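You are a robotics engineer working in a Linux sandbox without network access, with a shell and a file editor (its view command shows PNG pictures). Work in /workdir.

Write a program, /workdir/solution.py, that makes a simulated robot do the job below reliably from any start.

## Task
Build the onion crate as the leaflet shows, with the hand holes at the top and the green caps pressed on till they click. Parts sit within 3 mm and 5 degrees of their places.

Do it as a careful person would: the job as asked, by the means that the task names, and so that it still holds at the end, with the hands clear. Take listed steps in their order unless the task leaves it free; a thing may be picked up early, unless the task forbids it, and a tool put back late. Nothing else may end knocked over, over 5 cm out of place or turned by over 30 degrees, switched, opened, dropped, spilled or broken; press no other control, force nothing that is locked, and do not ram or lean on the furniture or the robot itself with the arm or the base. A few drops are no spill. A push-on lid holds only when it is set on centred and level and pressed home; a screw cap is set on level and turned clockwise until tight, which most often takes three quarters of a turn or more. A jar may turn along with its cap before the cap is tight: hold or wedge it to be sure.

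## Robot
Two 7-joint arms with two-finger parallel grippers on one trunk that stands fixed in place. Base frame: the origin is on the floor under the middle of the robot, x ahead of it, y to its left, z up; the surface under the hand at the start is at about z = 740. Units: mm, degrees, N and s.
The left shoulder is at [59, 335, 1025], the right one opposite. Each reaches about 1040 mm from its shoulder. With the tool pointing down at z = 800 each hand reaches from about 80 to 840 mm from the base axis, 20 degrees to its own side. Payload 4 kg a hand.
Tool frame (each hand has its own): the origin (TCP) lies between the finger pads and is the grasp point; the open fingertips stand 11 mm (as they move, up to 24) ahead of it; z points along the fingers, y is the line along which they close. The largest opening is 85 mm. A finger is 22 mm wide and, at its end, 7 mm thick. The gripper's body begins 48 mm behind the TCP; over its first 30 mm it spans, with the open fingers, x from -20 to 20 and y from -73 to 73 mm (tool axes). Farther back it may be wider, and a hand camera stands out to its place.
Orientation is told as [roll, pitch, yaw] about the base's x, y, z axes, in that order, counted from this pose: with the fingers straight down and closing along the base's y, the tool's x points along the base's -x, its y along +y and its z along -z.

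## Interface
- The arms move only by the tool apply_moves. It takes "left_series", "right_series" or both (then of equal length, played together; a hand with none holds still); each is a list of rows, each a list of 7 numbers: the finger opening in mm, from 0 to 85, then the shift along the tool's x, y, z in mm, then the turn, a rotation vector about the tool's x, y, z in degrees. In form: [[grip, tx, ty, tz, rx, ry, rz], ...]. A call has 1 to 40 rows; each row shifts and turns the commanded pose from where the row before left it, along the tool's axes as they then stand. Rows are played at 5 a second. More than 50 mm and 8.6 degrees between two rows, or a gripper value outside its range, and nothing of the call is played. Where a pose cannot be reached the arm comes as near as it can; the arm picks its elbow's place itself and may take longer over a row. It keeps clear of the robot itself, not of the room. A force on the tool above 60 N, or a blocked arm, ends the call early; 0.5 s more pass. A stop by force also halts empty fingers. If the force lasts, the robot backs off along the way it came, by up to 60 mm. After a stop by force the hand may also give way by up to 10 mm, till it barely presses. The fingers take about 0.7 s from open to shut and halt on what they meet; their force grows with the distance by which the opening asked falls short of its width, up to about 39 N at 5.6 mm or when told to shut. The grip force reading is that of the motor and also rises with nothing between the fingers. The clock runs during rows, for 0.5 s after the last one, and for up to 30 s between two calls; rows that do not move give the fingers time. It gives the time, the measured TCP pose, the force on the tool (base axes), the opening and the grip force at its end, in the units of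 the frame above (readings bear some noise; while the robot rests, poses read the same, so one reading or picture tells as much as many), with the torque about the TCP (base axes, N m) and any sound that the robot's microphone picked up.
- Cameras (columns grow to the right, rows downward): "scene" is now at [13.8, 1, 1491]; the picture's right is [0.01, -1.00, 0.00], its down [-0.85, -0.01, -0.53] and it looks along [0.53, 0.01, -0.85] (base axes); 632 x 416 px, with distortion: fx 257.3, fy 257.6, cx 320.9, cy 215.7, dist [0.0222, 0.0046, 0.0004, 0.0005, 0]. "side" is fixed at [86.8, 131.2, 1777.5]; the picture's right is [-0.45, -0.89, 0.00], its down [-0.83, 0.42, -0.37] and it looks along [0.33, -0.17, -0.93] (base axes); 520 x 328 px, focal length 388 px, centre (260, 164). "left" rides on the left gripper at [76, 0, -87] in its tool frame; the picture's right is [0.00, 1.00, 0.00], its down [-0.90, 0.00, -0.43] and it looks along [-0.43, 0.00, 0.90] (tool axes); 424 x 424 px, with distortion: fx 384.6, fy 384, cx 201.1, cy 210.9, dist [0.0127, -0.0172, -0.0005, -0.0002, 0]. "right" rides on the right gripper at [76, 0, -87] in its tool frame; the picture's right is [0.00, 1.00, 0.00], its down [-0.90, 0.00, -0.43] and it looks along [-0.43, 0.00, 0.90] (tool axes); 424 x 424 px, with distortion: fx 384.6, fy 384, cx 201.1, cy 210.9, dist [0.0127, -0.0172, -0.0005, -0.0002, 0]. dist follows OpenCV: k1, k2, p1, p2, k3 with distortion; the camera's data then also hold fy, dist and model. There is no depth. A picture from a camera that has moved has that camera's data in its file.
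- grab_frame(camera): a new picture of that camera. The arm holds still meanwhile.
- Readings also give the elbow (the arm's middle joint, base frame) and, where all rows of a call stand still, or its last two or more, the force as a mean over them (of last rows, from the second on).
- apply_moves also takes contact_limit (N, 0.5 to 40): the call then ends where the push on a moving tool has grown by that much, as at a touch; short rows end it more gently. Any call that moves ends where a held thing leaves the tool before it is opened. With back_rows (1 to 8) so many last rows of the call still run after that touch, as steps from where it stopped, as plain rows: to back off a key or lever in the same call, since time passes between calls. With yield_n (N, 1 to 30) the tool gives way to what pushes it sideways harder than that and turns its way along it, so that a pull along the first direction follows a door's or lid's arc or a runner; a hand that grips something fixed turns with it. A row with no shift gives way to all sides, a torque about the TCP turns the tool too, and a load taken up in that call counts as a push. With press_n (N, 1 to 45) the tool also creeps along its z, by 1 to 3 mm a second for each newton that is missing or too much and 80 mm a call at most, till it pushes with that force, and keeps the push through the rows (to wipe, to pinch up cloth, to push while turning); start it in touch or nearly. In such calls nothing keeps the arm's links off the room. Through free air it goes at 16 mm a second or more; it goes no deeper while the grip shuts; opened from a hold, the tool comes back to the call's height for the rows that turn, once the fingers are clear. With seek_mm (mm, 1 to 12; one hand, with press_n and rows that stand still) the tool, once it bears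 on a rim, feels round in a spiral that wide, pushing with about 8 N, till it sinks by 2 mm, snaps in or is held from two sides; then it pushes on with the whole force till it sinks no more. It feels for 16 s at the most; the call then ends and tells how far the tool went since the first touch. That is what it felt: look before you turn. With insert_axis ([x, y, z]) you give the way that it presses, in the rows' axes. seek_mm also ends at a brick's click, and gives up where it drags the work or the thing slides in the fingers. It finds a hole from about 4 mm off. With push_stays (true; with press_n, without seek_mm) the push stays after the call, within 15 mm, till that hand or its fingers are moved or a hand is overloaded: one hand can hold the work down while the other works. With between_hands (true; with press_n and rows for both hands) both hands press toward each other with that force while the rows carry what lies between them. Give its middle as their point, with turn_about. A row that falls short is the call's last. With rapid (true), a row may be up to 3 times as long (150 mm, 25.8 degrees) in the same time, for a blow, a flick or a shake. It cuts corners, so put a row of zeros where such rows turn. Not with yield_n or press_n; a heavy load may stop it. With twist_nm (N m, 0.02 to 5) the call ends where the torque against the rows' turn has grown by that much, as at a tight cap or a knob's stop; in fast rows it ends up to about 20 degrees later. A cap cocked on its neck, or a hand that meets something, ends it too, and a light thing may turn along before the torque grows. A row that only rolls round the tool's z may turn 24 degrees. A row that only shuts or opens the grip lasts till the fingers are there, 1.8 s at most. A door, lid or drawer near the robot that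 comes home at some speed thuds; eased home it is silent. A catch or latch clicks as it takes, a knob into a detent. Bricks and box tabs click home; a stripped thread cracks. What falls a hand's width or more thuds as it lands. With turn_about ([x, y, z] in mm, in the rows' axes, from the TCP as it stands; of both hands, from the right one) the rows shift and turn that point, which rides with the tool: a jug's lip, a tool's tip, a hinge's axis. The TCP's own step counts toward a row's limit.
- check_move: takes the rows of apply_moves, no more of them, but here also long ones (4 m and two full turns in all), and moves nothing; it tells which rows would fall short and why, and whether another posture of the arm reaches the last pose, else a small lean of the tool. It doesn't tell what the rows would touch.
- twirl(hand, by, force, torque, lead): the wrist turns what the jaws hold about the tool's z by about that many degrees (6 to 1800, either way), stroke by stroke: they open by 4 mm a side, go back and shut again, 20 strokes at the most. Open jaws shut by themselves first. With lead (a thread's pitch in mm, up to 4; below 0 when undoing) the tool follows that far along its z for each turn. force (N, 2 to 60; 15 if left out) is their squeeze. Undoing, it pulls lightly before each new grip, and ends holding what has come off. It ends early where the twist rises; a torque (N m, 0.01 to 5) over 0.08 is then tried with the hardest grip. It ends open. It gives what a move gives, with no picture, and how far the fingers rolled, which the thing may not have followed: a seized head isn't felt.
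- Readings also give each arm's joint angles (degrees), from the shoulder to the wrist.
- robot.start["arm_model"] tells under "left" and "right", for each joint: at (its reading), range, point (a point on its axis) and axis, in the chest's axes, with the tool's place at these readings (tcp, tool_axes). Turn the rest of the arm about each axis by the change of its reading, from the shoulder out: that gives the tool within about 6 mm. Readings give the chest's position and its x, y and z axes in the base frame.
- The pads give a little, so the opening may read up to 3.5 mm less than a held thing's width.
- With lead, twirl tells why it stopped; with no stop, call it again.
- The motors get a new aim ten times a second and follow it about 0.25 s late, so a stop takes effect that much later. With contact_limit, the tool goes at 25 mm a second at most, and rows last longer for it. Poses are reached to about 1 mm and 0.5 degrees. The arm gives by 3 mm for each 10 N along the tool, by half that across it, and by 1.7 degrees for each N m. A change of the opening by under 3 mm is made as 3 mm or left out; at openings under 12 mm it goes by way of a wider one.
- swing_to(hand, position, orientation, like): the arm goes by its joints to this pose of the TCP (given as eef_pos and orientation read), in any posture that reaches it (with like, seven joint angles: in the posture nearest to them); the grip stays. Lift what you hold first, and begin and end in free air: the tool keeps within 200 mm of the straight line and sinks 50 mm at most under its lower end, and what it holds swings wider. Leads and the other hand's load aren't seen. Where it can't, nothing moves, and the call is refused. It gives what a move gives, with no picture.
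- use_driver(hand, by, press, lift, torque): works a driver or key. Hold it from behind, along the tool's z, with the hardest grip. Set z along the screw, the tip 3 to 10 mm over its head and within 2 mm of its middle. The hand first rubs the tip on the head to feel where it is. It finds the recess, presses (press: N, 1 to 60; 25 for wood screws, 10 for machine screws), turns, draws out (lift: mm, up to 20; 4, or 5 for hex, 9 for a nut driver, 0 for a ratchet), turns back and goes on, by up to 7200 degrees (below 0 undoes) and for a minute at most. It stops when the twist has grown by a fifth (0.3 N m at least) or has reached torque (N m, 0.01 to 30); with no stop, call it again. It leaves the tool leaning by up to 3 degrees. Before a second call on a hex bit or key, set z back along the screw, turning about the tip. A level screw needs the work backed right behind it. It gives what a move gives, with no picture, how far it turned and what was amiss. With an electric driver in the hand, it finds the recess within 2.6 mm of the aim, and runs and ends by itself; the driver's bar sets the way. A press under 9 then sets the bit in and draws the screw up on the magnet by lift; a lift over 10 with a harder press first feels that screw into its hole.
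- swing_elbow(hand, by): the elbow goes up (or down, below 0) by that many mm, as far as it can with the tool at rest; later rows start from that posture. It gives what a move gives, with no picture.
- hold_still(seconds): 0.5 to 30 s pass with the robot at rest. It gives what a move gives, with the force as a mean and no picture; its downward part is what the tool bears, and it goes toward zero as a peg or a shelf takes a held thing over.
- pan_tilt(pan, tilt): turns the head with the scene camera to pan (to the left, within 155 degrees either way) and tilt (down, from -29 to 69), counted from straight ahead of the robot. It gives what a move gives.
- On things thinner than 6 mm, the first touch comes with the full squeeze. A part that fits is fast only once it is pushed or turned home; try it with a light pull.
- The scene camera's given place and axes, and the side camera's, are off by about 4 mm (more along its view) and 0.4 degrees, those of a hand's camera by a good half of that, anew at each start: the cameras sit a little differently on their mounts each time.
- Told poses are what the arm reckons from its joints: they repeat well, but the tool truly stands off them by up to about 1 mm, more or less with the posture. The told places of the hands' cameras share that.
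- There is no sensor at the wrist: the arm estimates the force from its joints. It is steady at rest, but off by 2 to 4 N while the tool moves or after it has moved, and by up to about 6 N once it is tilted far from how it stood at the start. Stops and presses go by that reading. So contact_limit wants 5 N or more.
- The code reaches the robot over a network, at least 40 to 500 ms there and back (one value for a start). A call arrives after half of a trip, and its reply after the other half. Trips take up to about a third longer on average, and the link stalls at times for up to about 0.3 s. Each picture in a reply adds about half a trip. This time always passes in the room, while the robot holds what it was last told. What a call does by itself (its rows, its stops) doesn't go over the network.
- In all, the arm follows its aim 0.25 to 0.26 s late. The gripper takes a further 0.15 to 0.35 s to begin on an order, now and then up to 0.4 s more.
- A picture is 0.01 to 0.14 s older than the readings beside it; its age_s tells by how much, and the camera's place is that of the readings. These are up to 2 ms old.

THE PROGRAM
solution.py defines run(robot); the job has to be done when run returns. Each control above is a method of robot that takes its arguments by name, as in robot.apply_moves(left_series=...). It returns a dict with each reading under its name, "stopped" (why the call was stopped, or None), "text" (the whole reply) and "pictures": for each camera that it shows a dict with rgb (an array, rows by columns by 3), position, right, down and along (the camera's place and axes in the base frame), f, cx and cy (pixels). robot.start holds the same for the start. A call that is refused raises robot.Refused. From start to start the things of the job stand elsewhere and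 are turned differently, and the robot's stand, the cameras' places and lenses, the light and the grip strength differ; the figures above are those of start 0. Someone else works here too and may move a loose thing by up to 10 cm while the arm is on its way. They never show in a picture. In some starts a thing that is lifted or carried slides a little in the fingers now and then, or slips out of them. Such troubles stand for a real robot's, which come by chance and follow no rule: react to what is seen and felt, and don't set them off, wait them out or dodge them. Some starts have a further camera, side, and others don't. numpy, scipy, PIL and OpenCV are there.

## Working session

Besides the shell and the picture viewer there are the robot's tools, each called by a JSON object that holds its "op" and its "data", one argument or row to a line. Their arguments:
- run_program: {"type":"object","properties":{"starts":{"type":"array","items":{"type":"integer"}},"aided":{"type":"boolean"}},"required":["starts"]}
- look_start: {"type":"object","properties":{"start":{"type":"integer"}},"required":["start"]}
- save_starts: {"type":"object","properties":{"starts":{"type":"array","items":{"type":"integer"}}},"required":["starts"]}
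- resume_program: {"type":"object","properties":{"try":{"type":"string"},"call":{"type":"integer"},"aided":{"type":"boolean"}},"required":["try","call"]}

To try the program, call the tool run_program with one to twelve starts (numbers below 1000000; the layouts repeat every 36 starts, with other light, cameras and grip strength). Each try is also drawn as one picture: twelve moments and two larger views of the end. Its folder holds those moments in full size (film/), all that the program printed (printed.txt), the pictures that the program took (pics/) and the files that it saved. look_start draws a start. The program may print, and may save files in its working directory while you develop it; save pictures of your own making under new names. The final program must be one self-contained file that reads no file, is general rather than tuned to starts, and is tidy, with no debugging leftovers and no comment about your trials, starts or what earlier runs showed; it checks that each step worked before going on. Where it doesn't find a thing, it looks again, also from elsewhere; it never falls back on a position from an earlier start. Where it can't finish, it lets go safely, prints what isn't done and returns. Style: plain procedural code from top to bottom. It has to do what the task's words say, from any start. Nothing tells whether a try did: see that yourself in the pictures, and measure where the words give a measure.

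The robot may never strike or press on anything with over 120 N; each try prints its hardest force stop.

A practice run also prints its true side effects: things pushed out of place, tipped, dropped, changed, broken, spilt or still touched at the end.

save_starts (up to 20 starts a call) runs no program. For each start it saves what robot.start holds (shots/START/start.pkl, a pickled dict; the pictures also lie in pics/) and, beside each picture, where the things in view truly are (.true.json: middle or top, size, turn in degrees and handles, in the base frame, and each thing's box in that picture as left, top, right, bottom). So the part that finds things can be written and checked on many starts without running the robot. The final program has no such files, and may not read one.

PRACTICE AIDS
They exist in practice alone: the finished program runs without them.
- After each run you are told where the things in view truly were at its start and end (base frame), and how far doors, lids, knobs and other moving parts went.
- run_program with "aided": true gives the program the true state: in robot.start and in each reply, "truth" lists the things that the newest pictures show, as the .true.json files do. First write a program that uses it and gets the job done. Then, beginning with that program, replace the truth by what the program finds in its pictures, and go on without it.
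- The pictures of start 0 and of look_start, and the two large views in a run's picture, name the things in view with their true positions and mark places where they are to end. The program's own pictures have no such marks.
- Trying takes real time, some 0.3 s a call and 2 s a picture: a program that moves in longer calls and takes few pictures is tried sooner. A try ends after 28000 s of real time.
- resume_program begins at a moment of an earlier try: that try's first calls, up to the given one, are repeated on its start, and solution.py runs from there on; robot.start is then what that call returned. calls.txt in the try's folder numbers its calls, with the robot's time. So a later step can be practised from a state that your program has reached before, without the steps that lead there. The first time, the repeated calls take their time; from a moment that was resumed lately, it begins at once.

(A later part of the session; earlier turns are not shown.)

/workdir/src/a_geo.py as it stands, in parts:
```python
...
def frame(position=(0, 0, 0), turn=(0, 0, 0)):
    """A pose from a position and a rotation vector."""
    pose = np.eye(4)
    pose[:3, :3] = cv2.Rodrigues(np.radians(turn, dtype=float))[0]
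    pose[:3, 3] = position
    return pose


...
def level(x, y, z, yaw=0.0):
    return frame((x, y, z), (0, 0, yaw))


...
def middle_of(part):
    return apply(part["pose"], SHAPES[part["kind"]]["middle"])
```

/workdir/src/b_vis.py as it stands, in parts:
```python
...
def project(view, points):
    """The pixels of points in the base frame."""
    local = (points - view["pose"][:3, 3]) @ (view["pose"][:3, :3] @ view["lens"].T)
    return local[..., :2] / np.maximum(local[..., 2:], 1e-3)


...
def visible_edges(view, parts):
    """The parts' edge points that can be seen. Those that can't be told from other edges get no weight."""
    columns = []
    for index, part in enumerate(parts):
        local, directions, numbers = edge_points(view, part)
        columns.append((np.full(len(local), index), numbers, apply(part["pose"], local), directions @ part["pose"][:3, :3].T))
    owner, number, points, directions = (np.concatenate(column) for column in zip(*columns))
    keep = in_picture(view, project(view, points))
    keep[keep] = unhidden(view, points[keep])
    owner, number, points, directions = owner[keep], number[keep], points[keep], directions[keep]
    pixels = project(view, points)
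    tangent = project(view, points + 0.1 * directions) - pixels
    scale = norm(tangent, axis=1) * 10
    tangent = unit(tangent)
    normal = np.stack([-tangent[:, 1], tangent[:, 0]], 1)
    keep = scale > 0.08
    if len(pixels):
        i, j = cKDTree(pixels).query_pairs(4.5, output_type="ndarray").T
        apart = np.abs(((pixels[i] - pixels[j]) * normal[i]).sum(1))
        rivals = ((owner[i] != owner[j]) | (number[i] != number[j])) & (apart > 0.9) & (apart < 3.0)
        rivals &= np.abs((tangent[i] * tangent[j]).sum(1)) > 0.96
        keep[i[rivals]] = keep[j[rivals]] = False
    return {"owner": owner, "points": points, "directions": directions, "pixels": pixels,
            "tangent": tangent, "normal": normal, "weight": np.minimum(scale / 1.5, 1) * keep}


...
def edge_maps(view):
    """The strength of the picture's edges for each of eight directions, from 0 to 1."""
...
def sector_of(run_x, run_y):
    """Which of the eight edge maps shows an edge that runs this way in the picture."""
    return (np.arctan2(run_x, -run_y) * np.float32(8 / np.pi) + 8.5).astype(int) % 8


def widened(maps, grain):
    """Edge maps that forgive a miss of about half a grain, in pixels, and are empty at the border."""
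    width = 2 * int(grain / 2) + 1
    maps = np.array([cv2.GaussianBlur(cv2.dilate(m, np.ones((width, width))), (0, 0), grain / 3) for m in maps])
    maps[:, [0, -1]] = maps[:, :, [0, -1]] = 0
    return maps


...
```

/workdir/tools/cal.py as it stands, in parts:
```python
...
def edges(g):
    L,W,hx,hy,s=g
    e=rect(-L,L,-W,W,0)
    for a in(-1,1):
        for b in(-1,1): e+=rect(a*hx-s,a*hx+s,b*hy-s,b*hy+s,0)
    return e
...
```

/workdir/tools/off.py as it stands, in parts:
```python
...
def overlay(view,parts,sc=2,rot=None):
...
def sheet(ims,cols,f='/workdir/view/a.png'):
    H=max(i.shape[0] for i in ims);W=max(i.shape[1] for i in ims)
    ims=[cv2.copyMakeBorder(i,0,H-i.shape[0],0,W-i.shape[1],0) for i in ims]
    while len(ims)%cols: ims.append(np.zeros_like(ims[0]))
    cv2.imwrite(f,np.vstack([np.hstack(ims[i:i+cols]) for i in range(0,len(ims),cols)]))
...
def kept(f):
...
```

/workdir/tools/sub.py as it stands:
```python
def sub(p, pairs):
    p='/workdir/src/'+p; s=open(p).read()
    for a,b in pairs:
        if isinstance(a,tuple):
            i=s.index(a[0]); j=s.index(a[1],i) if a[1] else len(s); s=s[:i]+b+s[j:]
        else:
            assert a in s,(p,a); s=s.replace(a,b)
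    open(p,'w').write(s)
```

View /workdir/view/a.png

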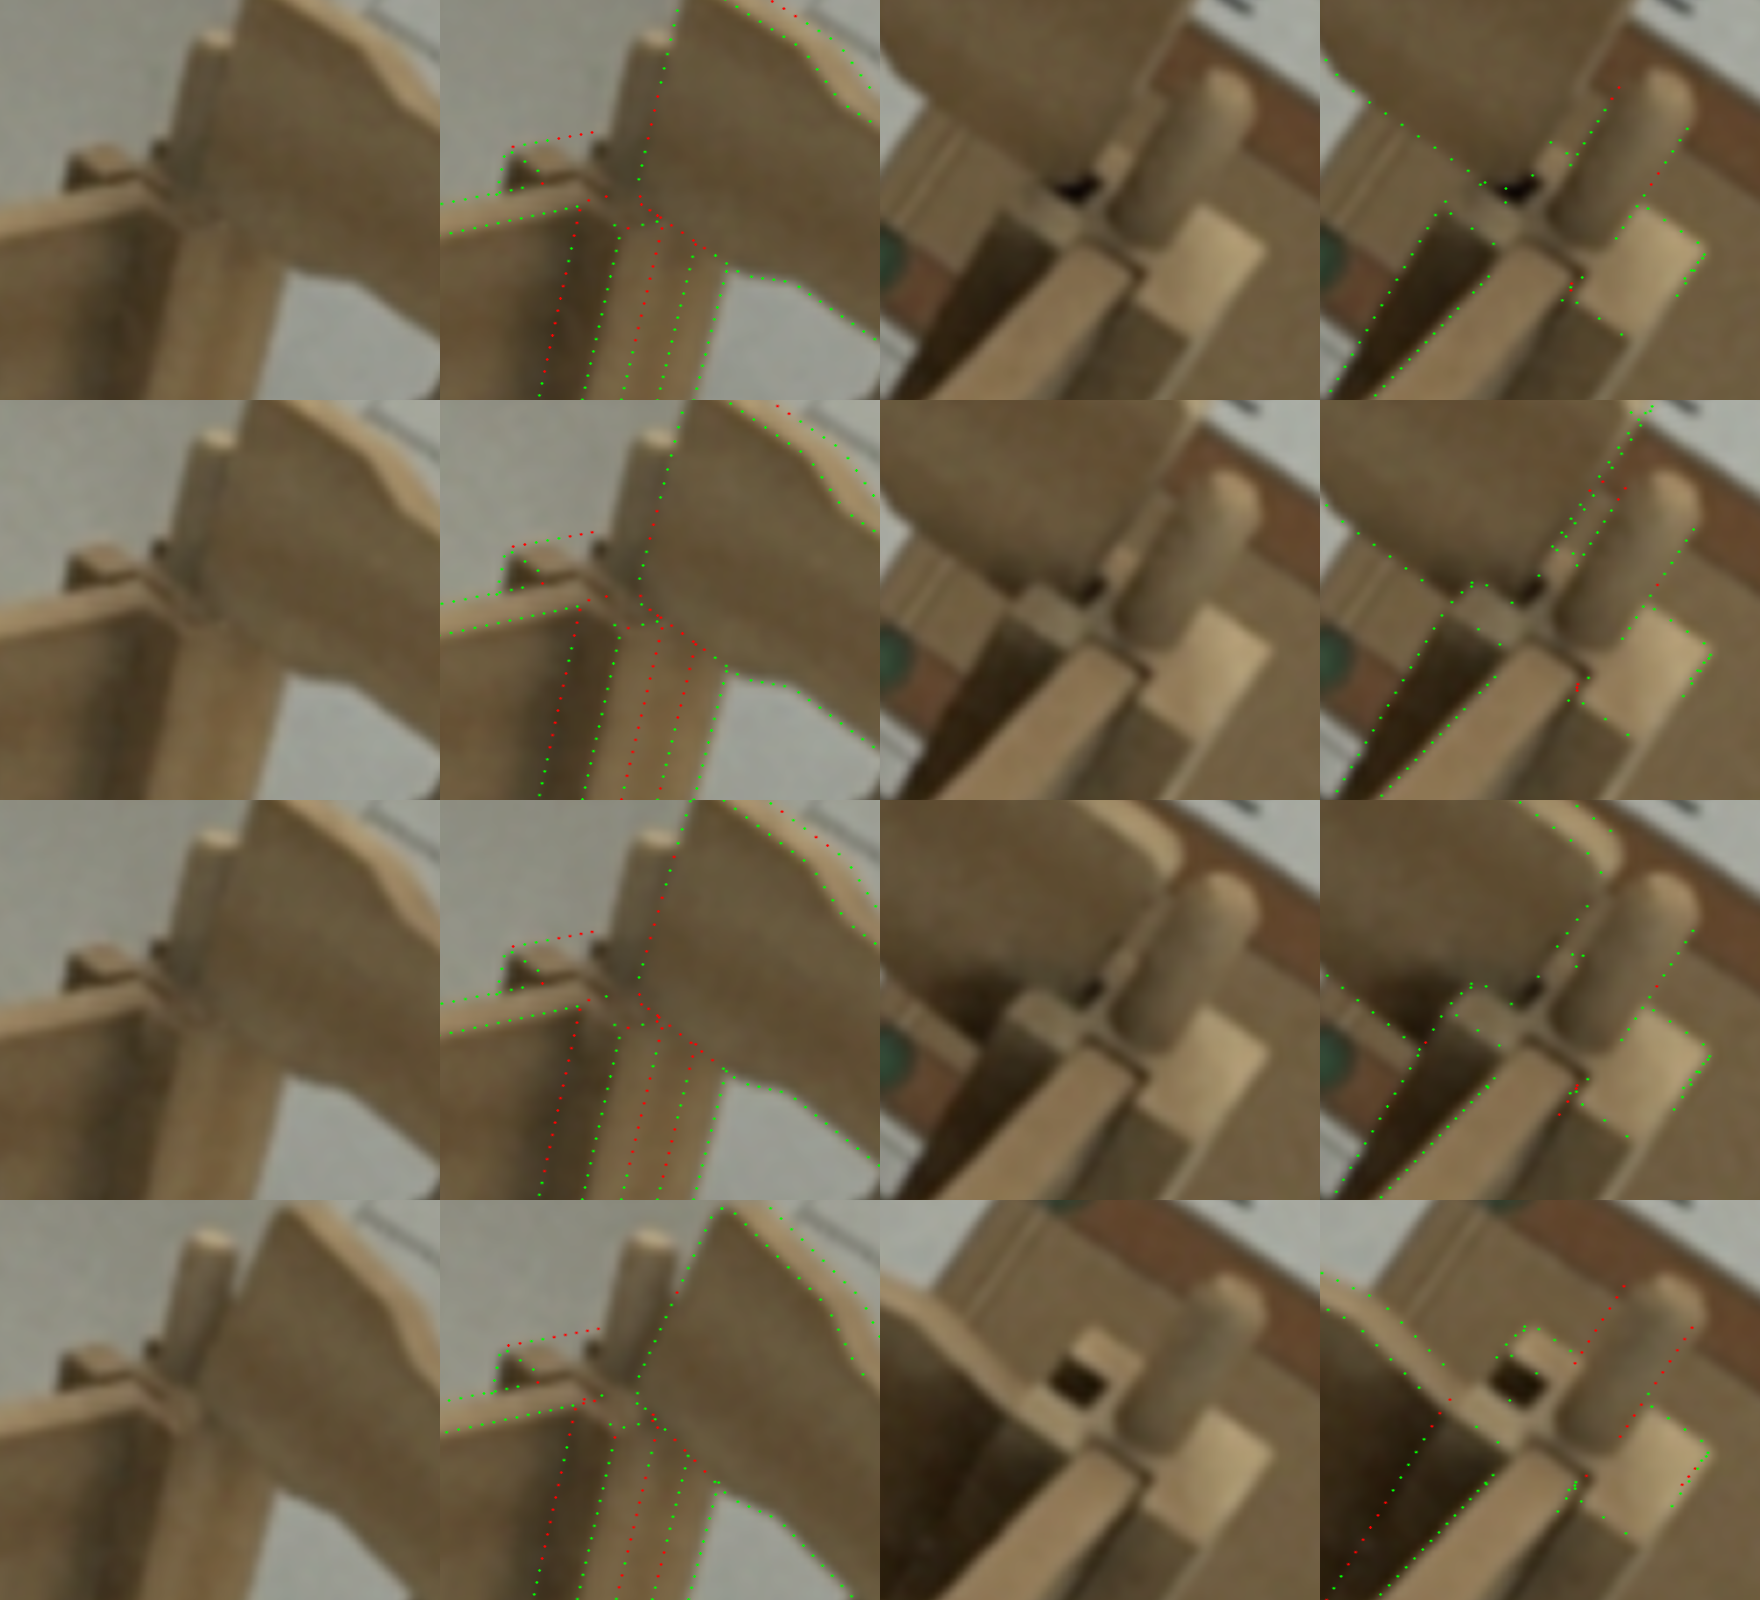

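```bash
cd /workdir; for s in 0 3 7 12; do echo "== $s"; ls runs/018_start$s | grep lost | tr '\n' ' '; echo; grep -E "INJECTED|FOUND|SETBACK" runs/018_start$s/log.txt | cut -c1-175 | head -44; done; cat tools/t_stray.py | head -40
```

```text
== 0
k007_lost_post.pkl k040_lost_slat.pkl k063_lost_slat.pkl k082_lost_rail.pkl k083_lost_rail.pkl 
  96.1 INJECTED drop of post [468.6, -76.2, 862.8] on board [106.19 -66.93 104.8 ] None
 100.7 SETBACK injected slip
 155.6 FOUND post [ 447.14 -159.61  820.3 ] on board [189.74 -88.03   8.    -0.05  -0.04  -0.72] (array([-0.14, -0.39, -0.3 ]), -91.0, 0)
 508.5 INJECTED drop of slat [469.6, 45.6, 892.8] on board [-14.95 -64.89 134.8 ] None
 512.2 SETBACK injected slip
 550.0 FOUND slat [469.22  29.18 774.9 ] on board [   0.39  -65.57   -0.1    -0.29   -1.24 -179.94] (array([ 0.78, -0.18,  0.1 ]), 90.0, 0)
 782.3 INJECTED drop of slat [426.8, 144.0, 949.1] on board [-113.68 -109.06  191.1 ] thud
 789.0 SETBACK injected slip
 825.7 FOUND slat [406.48 169.68 750.23] on board [-124.26 -121.81  -10.25  -49.83  -78.75   88.27] (array([-0.48,  0.32, -0.23]), 22.0, 83)
1025.8 INJECTED drop of rail [582.5, 294.7, 939.8] on board [-265.24   46.88  181.8 ] thud
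1029.5 SETBACK injected slip
1092.9 FOUND rail [472.53 298.36 764.64] on board [-268.72  -61.75    1.64    0.08    0.83  157.12] (array([0.47, 0.64, 0.36]), -113.0, 180)
1438.7 INJECTED drop of cap [598.4, 133.5, 896.7] on board [-103.44   62.99  138.7 ] None
1445.4 SETBACK injected slip
== 3
k007_lost_post.pkl k026_lost_post.pkl k027_lost_post.pkl k029_lost_post.pkl k031_lost_post.pkl k044_lost_end_board.pkl k066_lost_slat.pkl k076_lost_slat.pkl k087_lost_slat.pkl k097_lost_slat.pkl k107_lost_slat.pkl k116_lost_slat.pkl k126_lost_slat.pkl 
  98.2 INJECTED drop of post [484.0, -30.8, 865.4] on board [104.83 -63.2  107.4 ] None
 103.3 SETBACK injected slip
 157.0 FOUND post [ 462.87 -179.68  820.65] on board [254.25 -90.3    8.35  -0.27   0.04  -4.6 ] (array([ 1.13, -0.32, -0.65]), -92.0, 0)
 337.9 INJECTED drop of post [544.9, -22.0, 1022.1] on board [ 97.33  -3.06 264.1 ] thud
 343.3 SETBACK injected slip
 410.4 FOUND post [ 513.16 -158.84  761.93] on board [180.88 -31.79   4.84  10.56  90.34  -0.21] (array([-0.16, -0.16, -1.93]), 175.0, 90)
 410.4 SETBACK no post could be taken
 446.8 FOUND post [ 512.14 -158.8   761.58] on board [181.06 -32.53   4.5  -64.87  75.93 -72.15] (array([ 0.86, -0.2 , -1.58]), 175.0, 90)
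 446.8 SETBACK no post could be taken
 486.0 FOUND post [ 511.63 -158.78  760.7 ] on board [180.82 -33.37   3.16   3.06  90.52  -7.55] (array([ 1.37, -0.22, -0.7 ]), 175.0, 90)
 620.0 INJECTED drop of end board [544.4, -120.3, 1002.9] on board [195.36  -5.06 244.9 ] thud
 624.6 SETBACK injected slip
 664.9 FOUND end board [ 517.3  -144.67  767.94] on board [188.7    5.98   6.56  82.    30.1   28.38] (array([ 2.7 , -1.33, -1.94]), -51.0, 86)
 904.3 INJECTED drop of slat [603.9, 78.0, 950.3] on board [  1.44  61.36 192.3 ] None
 913.3 SETBACK injected slip
 952.6 FOUND slat [677.4   79.92 743.65] on board [  1.57 151.71 -15.03  87.72   0.9    0.89] (array([ 0.6 ,  0.08, -0.65]), 93.0, 90)
1045.4 SETBACK the slat cannot be put in as it sits in the fingers
1090.0 FOUND slat [476.33 385.23 765.  ] on board [-309.5   -47.57  -10.      0.45    0.8   173.05] (array([ 0.67, -0.23, -0.  ]), -94.0, 0)
1183.0 SETBACK the slat cannot be put in as it sits in the fingers
1229.0 FOUND slat [476.84 387.56 764.57] on board [-310.36  -44.88  -10.43    0.18    0.5   172.86] (array([ 0.16, -0.56,  0.43]), -94.0, 0)
1313.8 SETBACK the slat cannot be put in as it sits in the fingers
1362.8 FOUND slat [477.6  394.42 770.74] on board [-315.09  -40.02   -4.11   -4.27   10.79  170.57] (array([0.4 , 0.58, 0.26]), -95.0, 8)
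1449.8 SETBACK the slat cannot be put in as it sits in the fingers
1501.0 FOUND slat [476.64 391.33 765.35] on board [-311.95  -34.86   -9.65   -0.06    0.64  171.61] (array([ 0.36,  0.67, -0.35]), -94.0, 0)
1583.9 SETBACK the slat cannot be put in as it sits in the fingers
1631.2 FOUND slat [476.85 390.16 764.87] on board [-308.67  -28.16  -10.13   -0.39    0.04   -9.34] (array([ 0.15, -0.16,  0.13]), -94.0, 0)
1718.5 SETBACK the slat cannot be put in as it sits in the fingers
1764.9 FOUND slat [474.95 390.35 771.6 ] on board [-309.41  -25.15   -3.36    5.94    0.31  170.86] (array([0.05, 0.65, 0.4 ]), -93.0, 4)
1893.7 SETBACK the slat cannot be put in as it sits in the fingers
== 7
k026_lost_post.pkl k029_lost_post.pkl k038_lost_end_board.pkl k039_lost_end_board.pkl k042_lost_end_board.pkl k043_lost_end_board.pkl k044_lost_end_board.pkl k047_lost_end_board.pkl k048_lost_end_board.pkl k049_lost_end_board.pkl k050_lost_end_board.pkl k051_lost_end_board.pkl k052_lost_end_board.pkl k053_lost_end_board.pkl k054_lost_end_board.pkl k055_lost_end_board.pkl k056_lost_end_board.pkl k057_lost_end_board.pkl k087_lost_slat.pkl k088_lost_rail.pkl 
 250.6 INJECTED drop of post [583.3, 89.6, 841.4] on board [-105.03   61.28   83.4 ] None
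 253.7 SETBACK injected slip
 304.0 FOUND post [ 459.98 -278.55  820.15] on board [249.94 -96.48   7.85  -0.1   -0.09  -6.45] (array([-0.98,  1.55, -0.15]), -90.0, 0)
 336.4 SETBACK the post slipped from the fingers
 377.8 FOUND post [531.89 -73.03 828.4 ] on board [ 52.2   -6.1   16.11   0.06  -0.17 -52.75] (array([-0.89,  1.03, -0.4 ]), -137.0, 0)
 452.8 INJECTED drop of end board [541.3, -125.2, 946.0] on board [104.98  -0.97 188.  ] None
 456.3 SETBACK injected slip
 519.5 FOUND end board [748.4  -48.91 805.16] on board [ -2.6  215.71  47.21 110.02  25.48 107.9 ] (array([-207.4 ,  -75.09,    3.84]), 6.0, 0)
 550.2 SETBACK the fingers did not close on the end board
 631.0 FOUND end board [ 539.01 -107.75  802.94] on board [ 87.54 -53.01  45.   -76.49 -56.56 -56.06] (array([  1.99, -16.25,   6.06]), 6.0, 0)
 663.6 SETBACK the end board is not where it was
 973.4 FOUND end board [ 542.32 -124.71  809.6 ] on board [104.49  -0.45   0.6    0.14   0.41 -89.9 ] (array([-1.32,  0.71, -0.6 ]), 6.0, 0)
1257.1 INJECTED drop of slat [414.2, 246.8, 951.0] on board [-275.43  -90.97  193.  ] thud
1260.9 SETBACK injected slip
1297.4 FOUND slat [417.31 280.8  764.46] on board [-309.8   -99.72    2.94  -78.02    0.92   -0.71] (array([ 1.69,  0.2 , -1.46]), -86.0, 90)
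1327.2 FOUND rail [581.6  283.06 761.03] on board [-296.56   79.49   -1.96   -0.04   -3.45  177.04] (array([ 1.4 , -0.06, -0.03]), -88.0, 0)
1654.1 INJECTED drop of cap [436.0, -385.7, 949.4] on board [ 356.43 -127.98  191.4 ] thud, thud, thud
1659.5 SETBACK injected slip
2253.8 SETBACK no cap could be taken
2464.0 SETBACK no cap could be taken
2676.4 SETBACK no cap could be taken
2883.3 SETBACK no cap could be taken
3091.5 SETBACK no cap could be taken
3301.8 SETBACK no cap could be taken
3511.3 SETBACK no cap could be taken
3721.9 SETBACK no cap could be taken
== 12
k006_lost_post.pkl k029_lost_post.pkl k046_lost_slat.pkl k083_lost_rail.pkl k086_lost_rail.pkl k095_lost_rail.pkl k097_lost_rail.pkl k099_lost_rail.pkl k102_lost_rail.pkl k105_lost_rail.pkl k107_lost_rail.pkl k109_lost_rail.pkl 
  71.1 INJECTED drop of post [410.2, -241.5, 948.0] on board [ -52.   -311.68  190.  ] None
  74.2 SETBACK injected slip
 109.5 FOUND post [ 409.67 -242.52  820.05] on board [ -52.54 -313.51    7.76   -0.17   -0.14  -83.84] (array([ 0.33,  0.52, -0.05]), -87.0, 0)
 288.9 INJECTED drop of post [590.3, 125.4, 842.8] on board [105.22  66.27  84.8 ] None
 292.1 SETBACK injected slip
 340.7 FOUND post [ 410.25 -307.82  820.09] on board [ -47.53 -378.26    7.79   -0.1    -0.    -87.99] (array([-0.25, -0.18, -0.09]), -91.0, 0)
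 504.4 INJECTED drop of slat [460.5, 384.1, 947.0] on board [-42.28 315.48 189.  ] thud
 507.6 SETBACK injected slip
 537.7 FOUND slat [462.42 366.27 765.31] on board [-39.28 297.36  -9.69  -0.21   0.25 -86.49] (array([-0.42, -0.27, -0.31]), -90.0, 0)
 838.5 INJECTED drop of rail [486.4, 131.1, 865.8] on board [ -0.06  65.36 107.8 ] None
 841.9 SETBACK injected slip
 888.1 FOUND rail [579.97 367.04 765.39] on board [ 78.04 305.44   2.74  16.82  17.61  94.97] (array([-0.97, -0.04, -4.39]), -87.0, 0)
 923.4 SETBACK the fingers did not close on the rail
 951.4 FOUND rail [575.59 366.84 767.05] on board [ 77.21 305.38   4.61  22.13 -20.15 -81.91] (array([-1.59,  0.16, -6.05]), -87.0, 0)
1030.1 SETBACK the rail is not where it was
1059.2 FOUND rail [571.74 366.71 756.31] on board [ 69.34 304.73  -6.33  16.4   18.39  94.99] (array([2.26, 0.29, 4.69]), -87.0, 0)
1059.2 SETBACK no rail could be taken
1101.3 FOUND rail [572.02 366.59 756.28] on board [ 69.88 304.72  -6.39  15.61  17.54  95.06] (array([1.98, 0.41, 4.72]), -87.0, 0)
1101.3 SETBACK no rail could be taken
1142.4 FOUND rail [574.87 366.67 765.24] on board [ 76.45 305.32   2.67 -18.58 -19.69  95.02] (array([-0.87,  0.33, -4.24]), -87.0, 0)
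1163.2 SETBACK the rail is not where it was
1191.1 FOUND rail [574.86 366.65 765.8 ] on board [ 76.59 305.25   3.2  -18.14 -18.75  95.14] (array([-0.86,  0.35, -4.8 ]), -87.0, 0)
1211.0 SETBACK the rail is not where it was
1239.1 FOUND rail [571.63 366.72 756.23] on board [ 69.46 304.64  -6.37  17.29  19.36  94.76] (array([2.37, 0.28, 4.77]), -87.0, 0)
1239.1 SETBACK no rail could be taken
1279.1 FOUND rail [571.78 366.65 756.19] on board [ 69.41 304.89  -6.45 -17.87  15.9  -82.59] (array([2.22, 0.35, 4.81]), -87.0, 0)
1279.1 SETBACK no rail could be taken
1318.5 FOUND rail [572.04 366.77 756.69] on board [ 70.35 304.7   -6.   -16.69  14.95 -82.91] (array([1.96, 0.23, 4.31]), -87.0, 0)
1318.5 SETBACK no rail could be taken
exec(open('/workdir/tools/off.py').read())
import time
ims=[]
for f in sys.argv[1:]:
    vs=[v for v in kept(f) if v['camera']!='scene']; P=vs[0]['parts']; kind=f.split('lost_')[1][:-4].replace('_',' ')
    known=[p for p in P if p['kind'] not in('leaflet','cap','left mat','right mat')]
    for v in vs:
        mid=frame(apply(P[0]['pose'],UP*50)); w=body([v],mid,(1.5,1.5,0.7,0.15,0.15,0.2))
        move_body(w,-best_step([v],known,mid,(7,7,0,0,0,0),2)); fit([v],[w],known,reaches=(3,2.5))
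    t=time.time(); p=find_stray(vs,kind); print(f,time.time()-t)
    for v in vs:
        u=unexplained(v).max(0); ims.append(cv2.cvtColor(np.uint8(u[::-1,::-1].clip(0,1)*255),cv2.COLOR_GRAY2BGR))
    if p: P.append(p)
    ims+=[overlay(v,[p] if p else [],1) for v in vs]
sheet(ims,2*len(vs))
```

```bash
cd /workdir && grep -E "stock|stray" runs/018_start12/log.txt | sed -n 19,34p | cut -c1-200; cat > /tmp/v.py <<'E'
exec(open('/workdir/tools/off.py').read())
ims=[]
vs=kept('/workdir/runs/018_start12/k083_lost_rail.pkl')
state,steps=pickle.load(open(sorted(glob.glob('/workdir/runs/018_start12/s0*.pkl'))[0],'rb'))
rails=[p for p in state['things'] if p['kind']=='rail']
print([middle_of(r) for r in rails])
r=rails[0] if abs(middle_of(rails[0])[0]-575)<20 else rails[1]
for v in vs:
    v['parts']=[p for p in v['parts'] if p['kind']!='rail']+[r]
    c=project(v,middle_of(r)).astype(int)
    for parts in ([],[r]):
        im=overlay(v,parts,4,rot=False)
        im=cv2.copyMakeBorder(im,500,500,500,500,0)
        x0,y0=np.clip(c,0,423)*4+500
        ims.append(np.ascontiguousarray(im[y0-240:y0+240,x0-240:x0+240][::-1,::-1]))
sheet(ims,4)
E
python3 /tmp/v.py
```

```text
 537.7    stray slat 664.26 0.97 704 [462.43 366.28 765.3 ] [-0. -1. -0.] [ 0.01 -0.    1.  ]
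 537.7    stray slat 664.0 0.97 704 [462.43 366.27 765.3 ] [0. 1. 0.] [-0.  0. -1.]
 537.7    stray slat 663.91 0.97 704 [462.43 366.27 765.3 ] [0. 1. 0.] [-0.01  0.   -1.  ]
 888.1 stock 0.79 [('r', np.float64(0.95), 758)]
 888.1    stray rail 481.65 0.69 1059 [579.97 367.04 765.39] [-0.05  1.    0.01] [0.37 0.01 0.93]
 888.1    stray rail 458.93 0.94 486 [579.75 367.02 761.07] [ 0.05 -1.   -0.  ] [0.06 0.   1.  ]
 888.1    stray rail 458.12 0.95 481 [579.73 367.02 761.06] [ 0.05 -1.    0.  ] [0.06 0.   1.  ]
 888.1    stray rail 453.8 0.93 500 [579.71 367.03 761.08] [ 0.05 -1.    0.  ] [0.06 0.   1.  ]
 888.1    stray rail 433.53 0.9 534 [579.7  367.02 761.06] [-0.05  1.   -0.  ] [-0.03 -0.   -1.  ]
 888.1    stray rail 432.34 0.9 540 [579.7  367.02 761.05] [ 0.05 -1.    0.  ] [0.03 0.   1.  ]
 951.4 stock 0.8 [('r', np.float64(0.97), 756)]
 951.4    stray rail 455.08 0.71 925 [575.59 366.84 767.05] [ 0.05 -1.    0.  ] [ 0.46  0.02 -0.89]
 951.4    stray rail 416.71 0.88 537 [574.66 366.85 761.14] [ 0.05 -1.   -0.  ] [0.03 0.   1.  ]
 951.4    stray rail 414.36 0.83 631 [574.7  366.86 761.16] [-0.05  1.   -0.  ] [-0.  0.  1.]
 951.4    stray rail 413.84 0.82 633 [574.75 366.85 761.24] [-0.05  1.   -0.  ] [-0.04 -0.   -1.  ]
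 951.4    stray rail 413.26 0.81 666 [574.77 366.85 761.22] [ 0.05 -1.    0.  ] [0.03 0.   1.  ]
[array([532.19, 370.19, 761.  ]), array([580.07, 370.03, 761.  ])]
```

View /workdir/view/a.png

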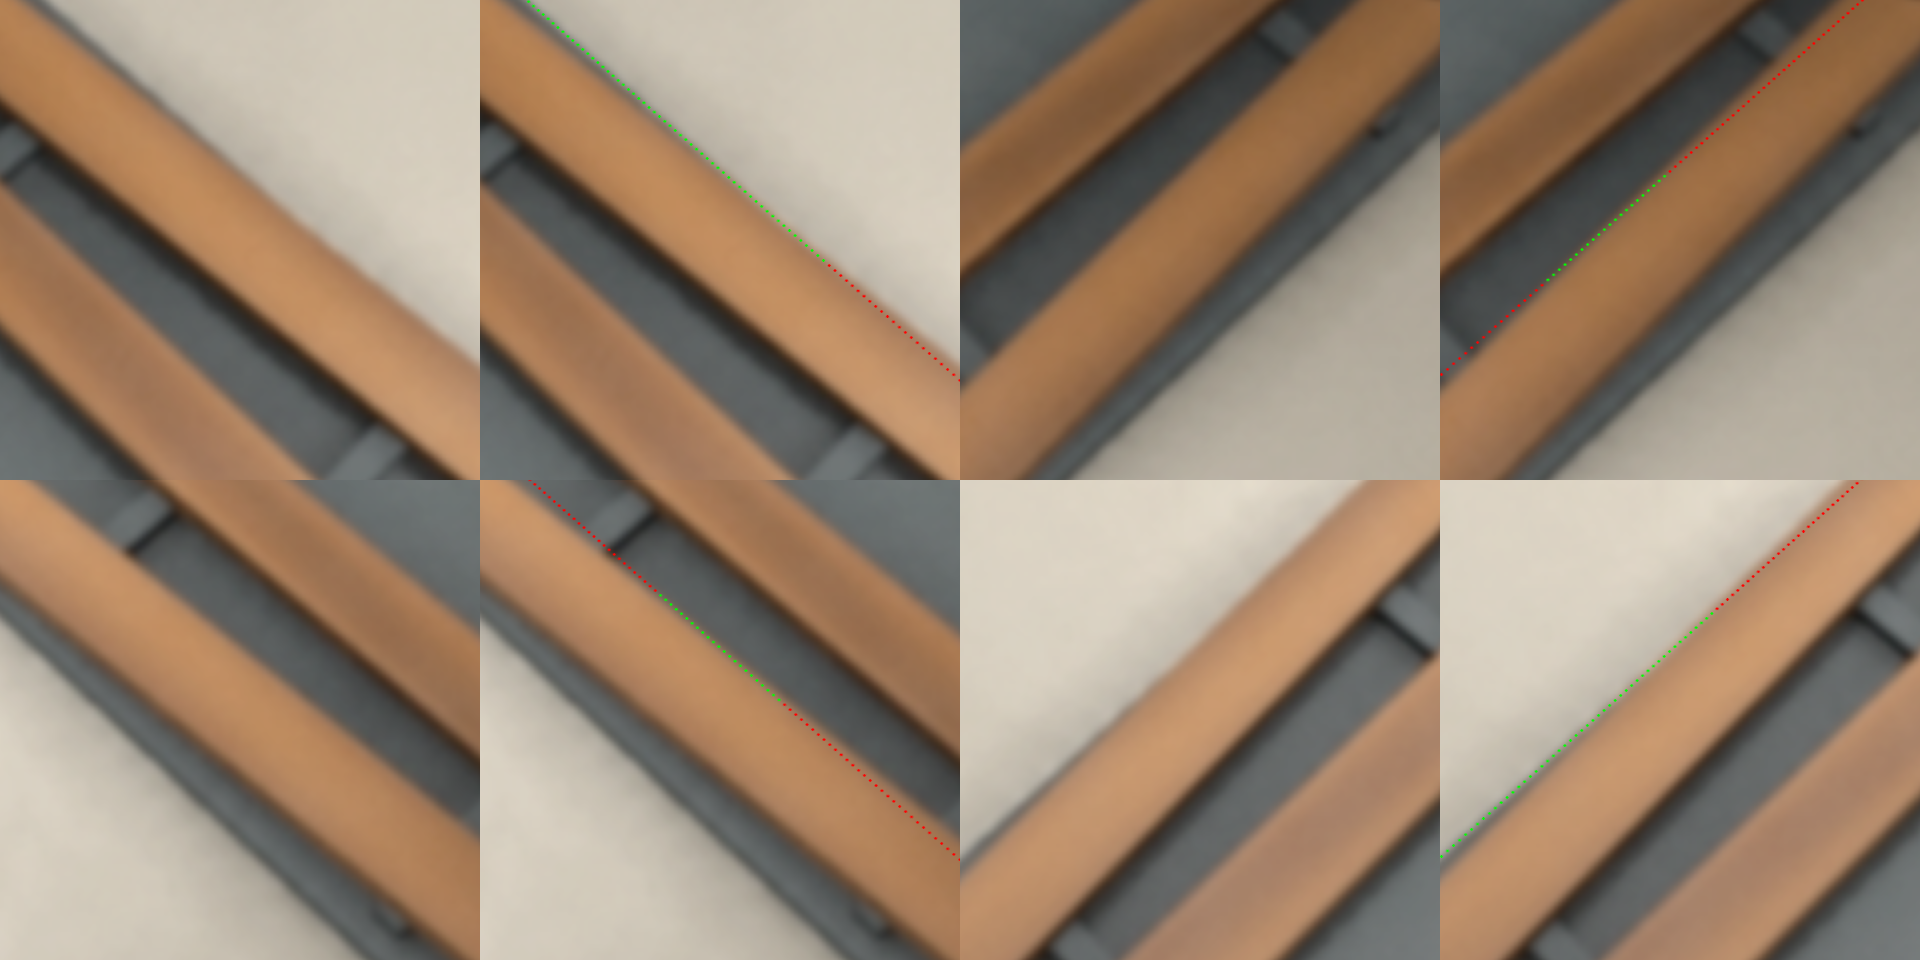

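```bash
cd /workdir && python3 - <<'E'
exec(open('tools/sub.py').read())
sub('b_vis.py',[('''    keep = scale > 0.08
    if len(pixels):''','''    size, keep = np.minimum(scale / 1.5, 1), scale > 0.08
    if len(pixels):'''),
('''"tangent": tangent, "normal": normal, "weight": np.minimum(scale / 1.5, 1) * keep}''','''"tangent": tangent, "normal": normal, "size": size, "weight": size * keep}''')])
E
cat > /tmp/t.py <<'E'
exec(open('/workdir/tools/off.py').read())
def at(layers, edges):
    column, row = np.round(edges["pixels"]).astype(int).T
    return layers[sector_of(*edges["tangent"].T), row, column]
TURNS={"post":[level(0,0,0,90*k) for k in range(4)],"end board":[np.eye(4),frame((0,0,102),(180,0,0))]}
def scores(views, part, cs=(0.15,0.25,0.35)):
    out=[]
    P=part['pose']
    maps=[widened(edge_maps(v),2.0) for v in views]
    for T in TURNS[part['kind']]:
        part['pose']=P@T
        s=np.zeros(len(cs))
        for v,m in zip(views,maps):
            e=visible_edges(v,[part]); a=at(m,e)
            s+=[(e['weight']+e['size'])/2@(a-c) for c in cs]
        out.append(s)
    part['pose']=P
    out=np.array(out); return out[0]-out[1:].max(0), out[:,1].argmax()
for f in sorted(glob.glob('/workdir/runs/01[4-8]_start*/k*placed_post.pkl')+glob.glob('/workdir/runs/01[4-8]_start*/k*placed_end*.pkl')):
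    try: vs=kept(f)
    except Exception as e: print(f,e); continue
    kind='post' if 'post' in f else 'end board'
    B=[p for p in vs[0]['parts'] if p['kind']=='board'][0]['pose']
    ps=[p for p in vs[0]['parts'] if p['kind']==kind and not p.get('placed') and norm((middle_of(p)-B[:3,3])[:2])<130]
    if not ps: continue
    print(f[14:],*scores(vs,ps[0]))
E
python3 /tmp/t.py
```

```text
014_start0/k008_placed_post.pkl [35.84 37.95 34.18] 0
014_start0/k013_placed_post.pkl [47.21 40.34 33.46] 0
014_start0/k018_placed_post.pkl [-0.6   6.48 13.56] 0
014_start0/k023_placed_post.pkl [11.96 18.75 25.54] 0
014_start0/k029_placed_end_board.pkl [18.89 18.61 18.34] 0
014_start0/k043_placed_end_board.pkl [34.1  31.98 29.85] 0
014_start1/k007_placed_post.pkl [47.49 40.18 32.87] 0
014_start1/k012_placed_post.pkl [ 1.67  8.24 14.81] 0
014_start1/k016_placed_post.pkl [21.74 33.11 38.63] 0
014_start1/k022_placed_post.pkl [ 0.84  8.35 15.87] 0
014_start1/k027_placed_end_board.pkl [36.59 34.23 31.86] 0
014_start10/k007_placed_post.pkl [30.46 26.73 23.01] 0
014_start10/k015_placed_post.pkl [10.01 18.15 26.3 ] 0
014_start10/k020_placed_post.pkl [46.34 40.03 33.72] 0
014_start10/k025_placed_post.pkl [17.12 23.69 30.25] 0
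014_start10/k030_placed_end_board.pkl [21.13 20.88 20.63] 0
014_start10/k034_placed_end_board.pkl [26.82 26.62 26.42] 0
014_start2/k008_placed_post.pkl [19.8  21.75 23.71] 0
014_start2/k016_placed_post.pkl [43.84 37.57 31.29] 0
014_start2/k022_placed_post.pkl [14.53 19.4  23.4 ] 0
014_start2/k026_placed_post.pkl [17.19 24.   30.8 ] 0
014_start2/k032_placed_end_board.pkl [42.27 37.79 33.31] 0
014_start2/k037_placed_end_board.pkl [39.91 37.55 35.19] 0
014_start3/k008_placed_post.pkl [23.47 25.86 28.25] 0
014_start3/k013_placed_post.pkl [50.04 43.86 37.69] 0
014_start3/k018_placed_post.pkl [ 3.68 10.68 17.68] 0
014_start3/k024_placed_post.pkl [16.83 23.72 30.61] 0
014_start3/k029_placed_end_board.pkl [34.57 32.27 29.98] 0
014_start3/k034_placed_end_board.pkl [26.75 26.55 26.35] 0
014_start4/k008_placed_post.pkl [43.31 37.   30.69] 0
014_start4/k013_placed_post.pkl [48.97 42.57 36.16] 0
014_start4/k018_placed_post.pkl [ 8.96 14.05 19.14] 0
014_start5/k008_placed_post.pkl [17.89 18.18 18.47] 0
014_start5/k013_placed_post.pkl [45.83 40.52 35.22] 0
014_start5/k019_placed_post.pkl [15.62 21.87 28.13] 0
014_start5/k025_placed_post.pkl [16.05 22.96 29.87] 0
014_start5/k030_placed_end_board.pkl [37.56 35.21 32.86] 0
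014_start5/k035_placed_end_board.pkl [39.8  37.44 35.08] 0
014_start7/k008_placed_post.pkl [46.46 39.66 32.85] 0
014_start7/k014_placed_post.pkl [17.5  26.93 31.86] 0
014_start8/k008_placed_post.pkl [29.64 31.52 33.39] 0
014_start8/k013_placed_post.pkl [15.33 21.02 26.7 ] 0
014_start8/k018_placed_post.pkl [42.27 36.75 31.23] 0
014_start8/k027_placed_post.pkl [ 1.39  6.47 11.56] 0
014_start8/k031_placed_end_board.pkl [27.28 25.05 22.83] 0
014_start8/k036_placed_end_board.pkl [16.36 16.16 15.95] 0
014_start9/k007_placed_post.pkl [46.53 40.11 33.69] 0
014_start9/k011_placed_post.pkl [-4.06  2.27  8.59] 0
014_start9/k016_placed_post.pkl [21.47 31.18 40.89] 0
014_start9/k021_placed_post.pkl [ 3.42  9.35 15.29] 0
014_start9/k026_placed_end_board.pkl [32.04 29.75 27.47] 0
014_start9/k032_placed_end_board.pkl [51.29 46.98 42.67] 0
018_start0/k013_placed_post.pkl [36.84 38.31 32.09] 0
018_start0/k018_placed_post.pkl [47.94 41.09 34.24] 0
018_start0/k022_placed_post.pkl [ 2.45  8.67 14.89] 0
018_start0/k027_placed_post.pkl [11.81 18.53 25.25] 0
018_start0/k031_placed_end_board.pkl [24.37 24.08 23.8 ] 0
018_start0/k036_placed_end_board.pkl [26.45 26.02 25.6 ] 0
018_start12/k011_placed_post.pkl [42.56 36.03 29.51] 0
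018_start12/k017_placed_post.pkl [21.4  33.05 38.09] 0
018_start12/k023_placed_post.pkl [47.96 41.57 35.17] 0
018_start12/k034_placed_post.pkl [ 3.97 11.05 18.14] 0
018_start12/k039_placed_end_board.pkl [22.24 20.12 18.  ] 0
018_start12/k043_placed_end_board.pkl [17.21 16.93 16.64] 0
018_start3/k012_placed_post.pkl [33.11 35.75 35.75] 0
018_start3/k018_placed_post.pkl [ 2.98  8.88 14.77] 0
018_start3/k023_placed_post.pkl [-5.05  1.94  8.92] 0
018_start3/k041_placed_post.pkl [-49.27 -42.53 -35.78] 3
018_start3/k051_placed_end_board.pkl [34.95 32.65 30.34] 0
018_start3/k058_placed_end_board.pkl [47.6 43.2 38.8] 0
018_start7/k008_placed_post.pkl [46.86 39.83 32.79] 0
018_start7/k013_placed_post.pkl [16.3  26.19 32.66] 0
018_start7/k018_placed_post.pkl [-2.77  2.89  8.55] 0
018_start7/k034_placed_post.pkl [42.53 40.68 35.18] 0
018_start7/k061_placed_end_board.pkl [32.13 29.94 27.75] 0
018_start7/k066_placed_end_board.pkl [34.26 32.14 30.02] 0
```

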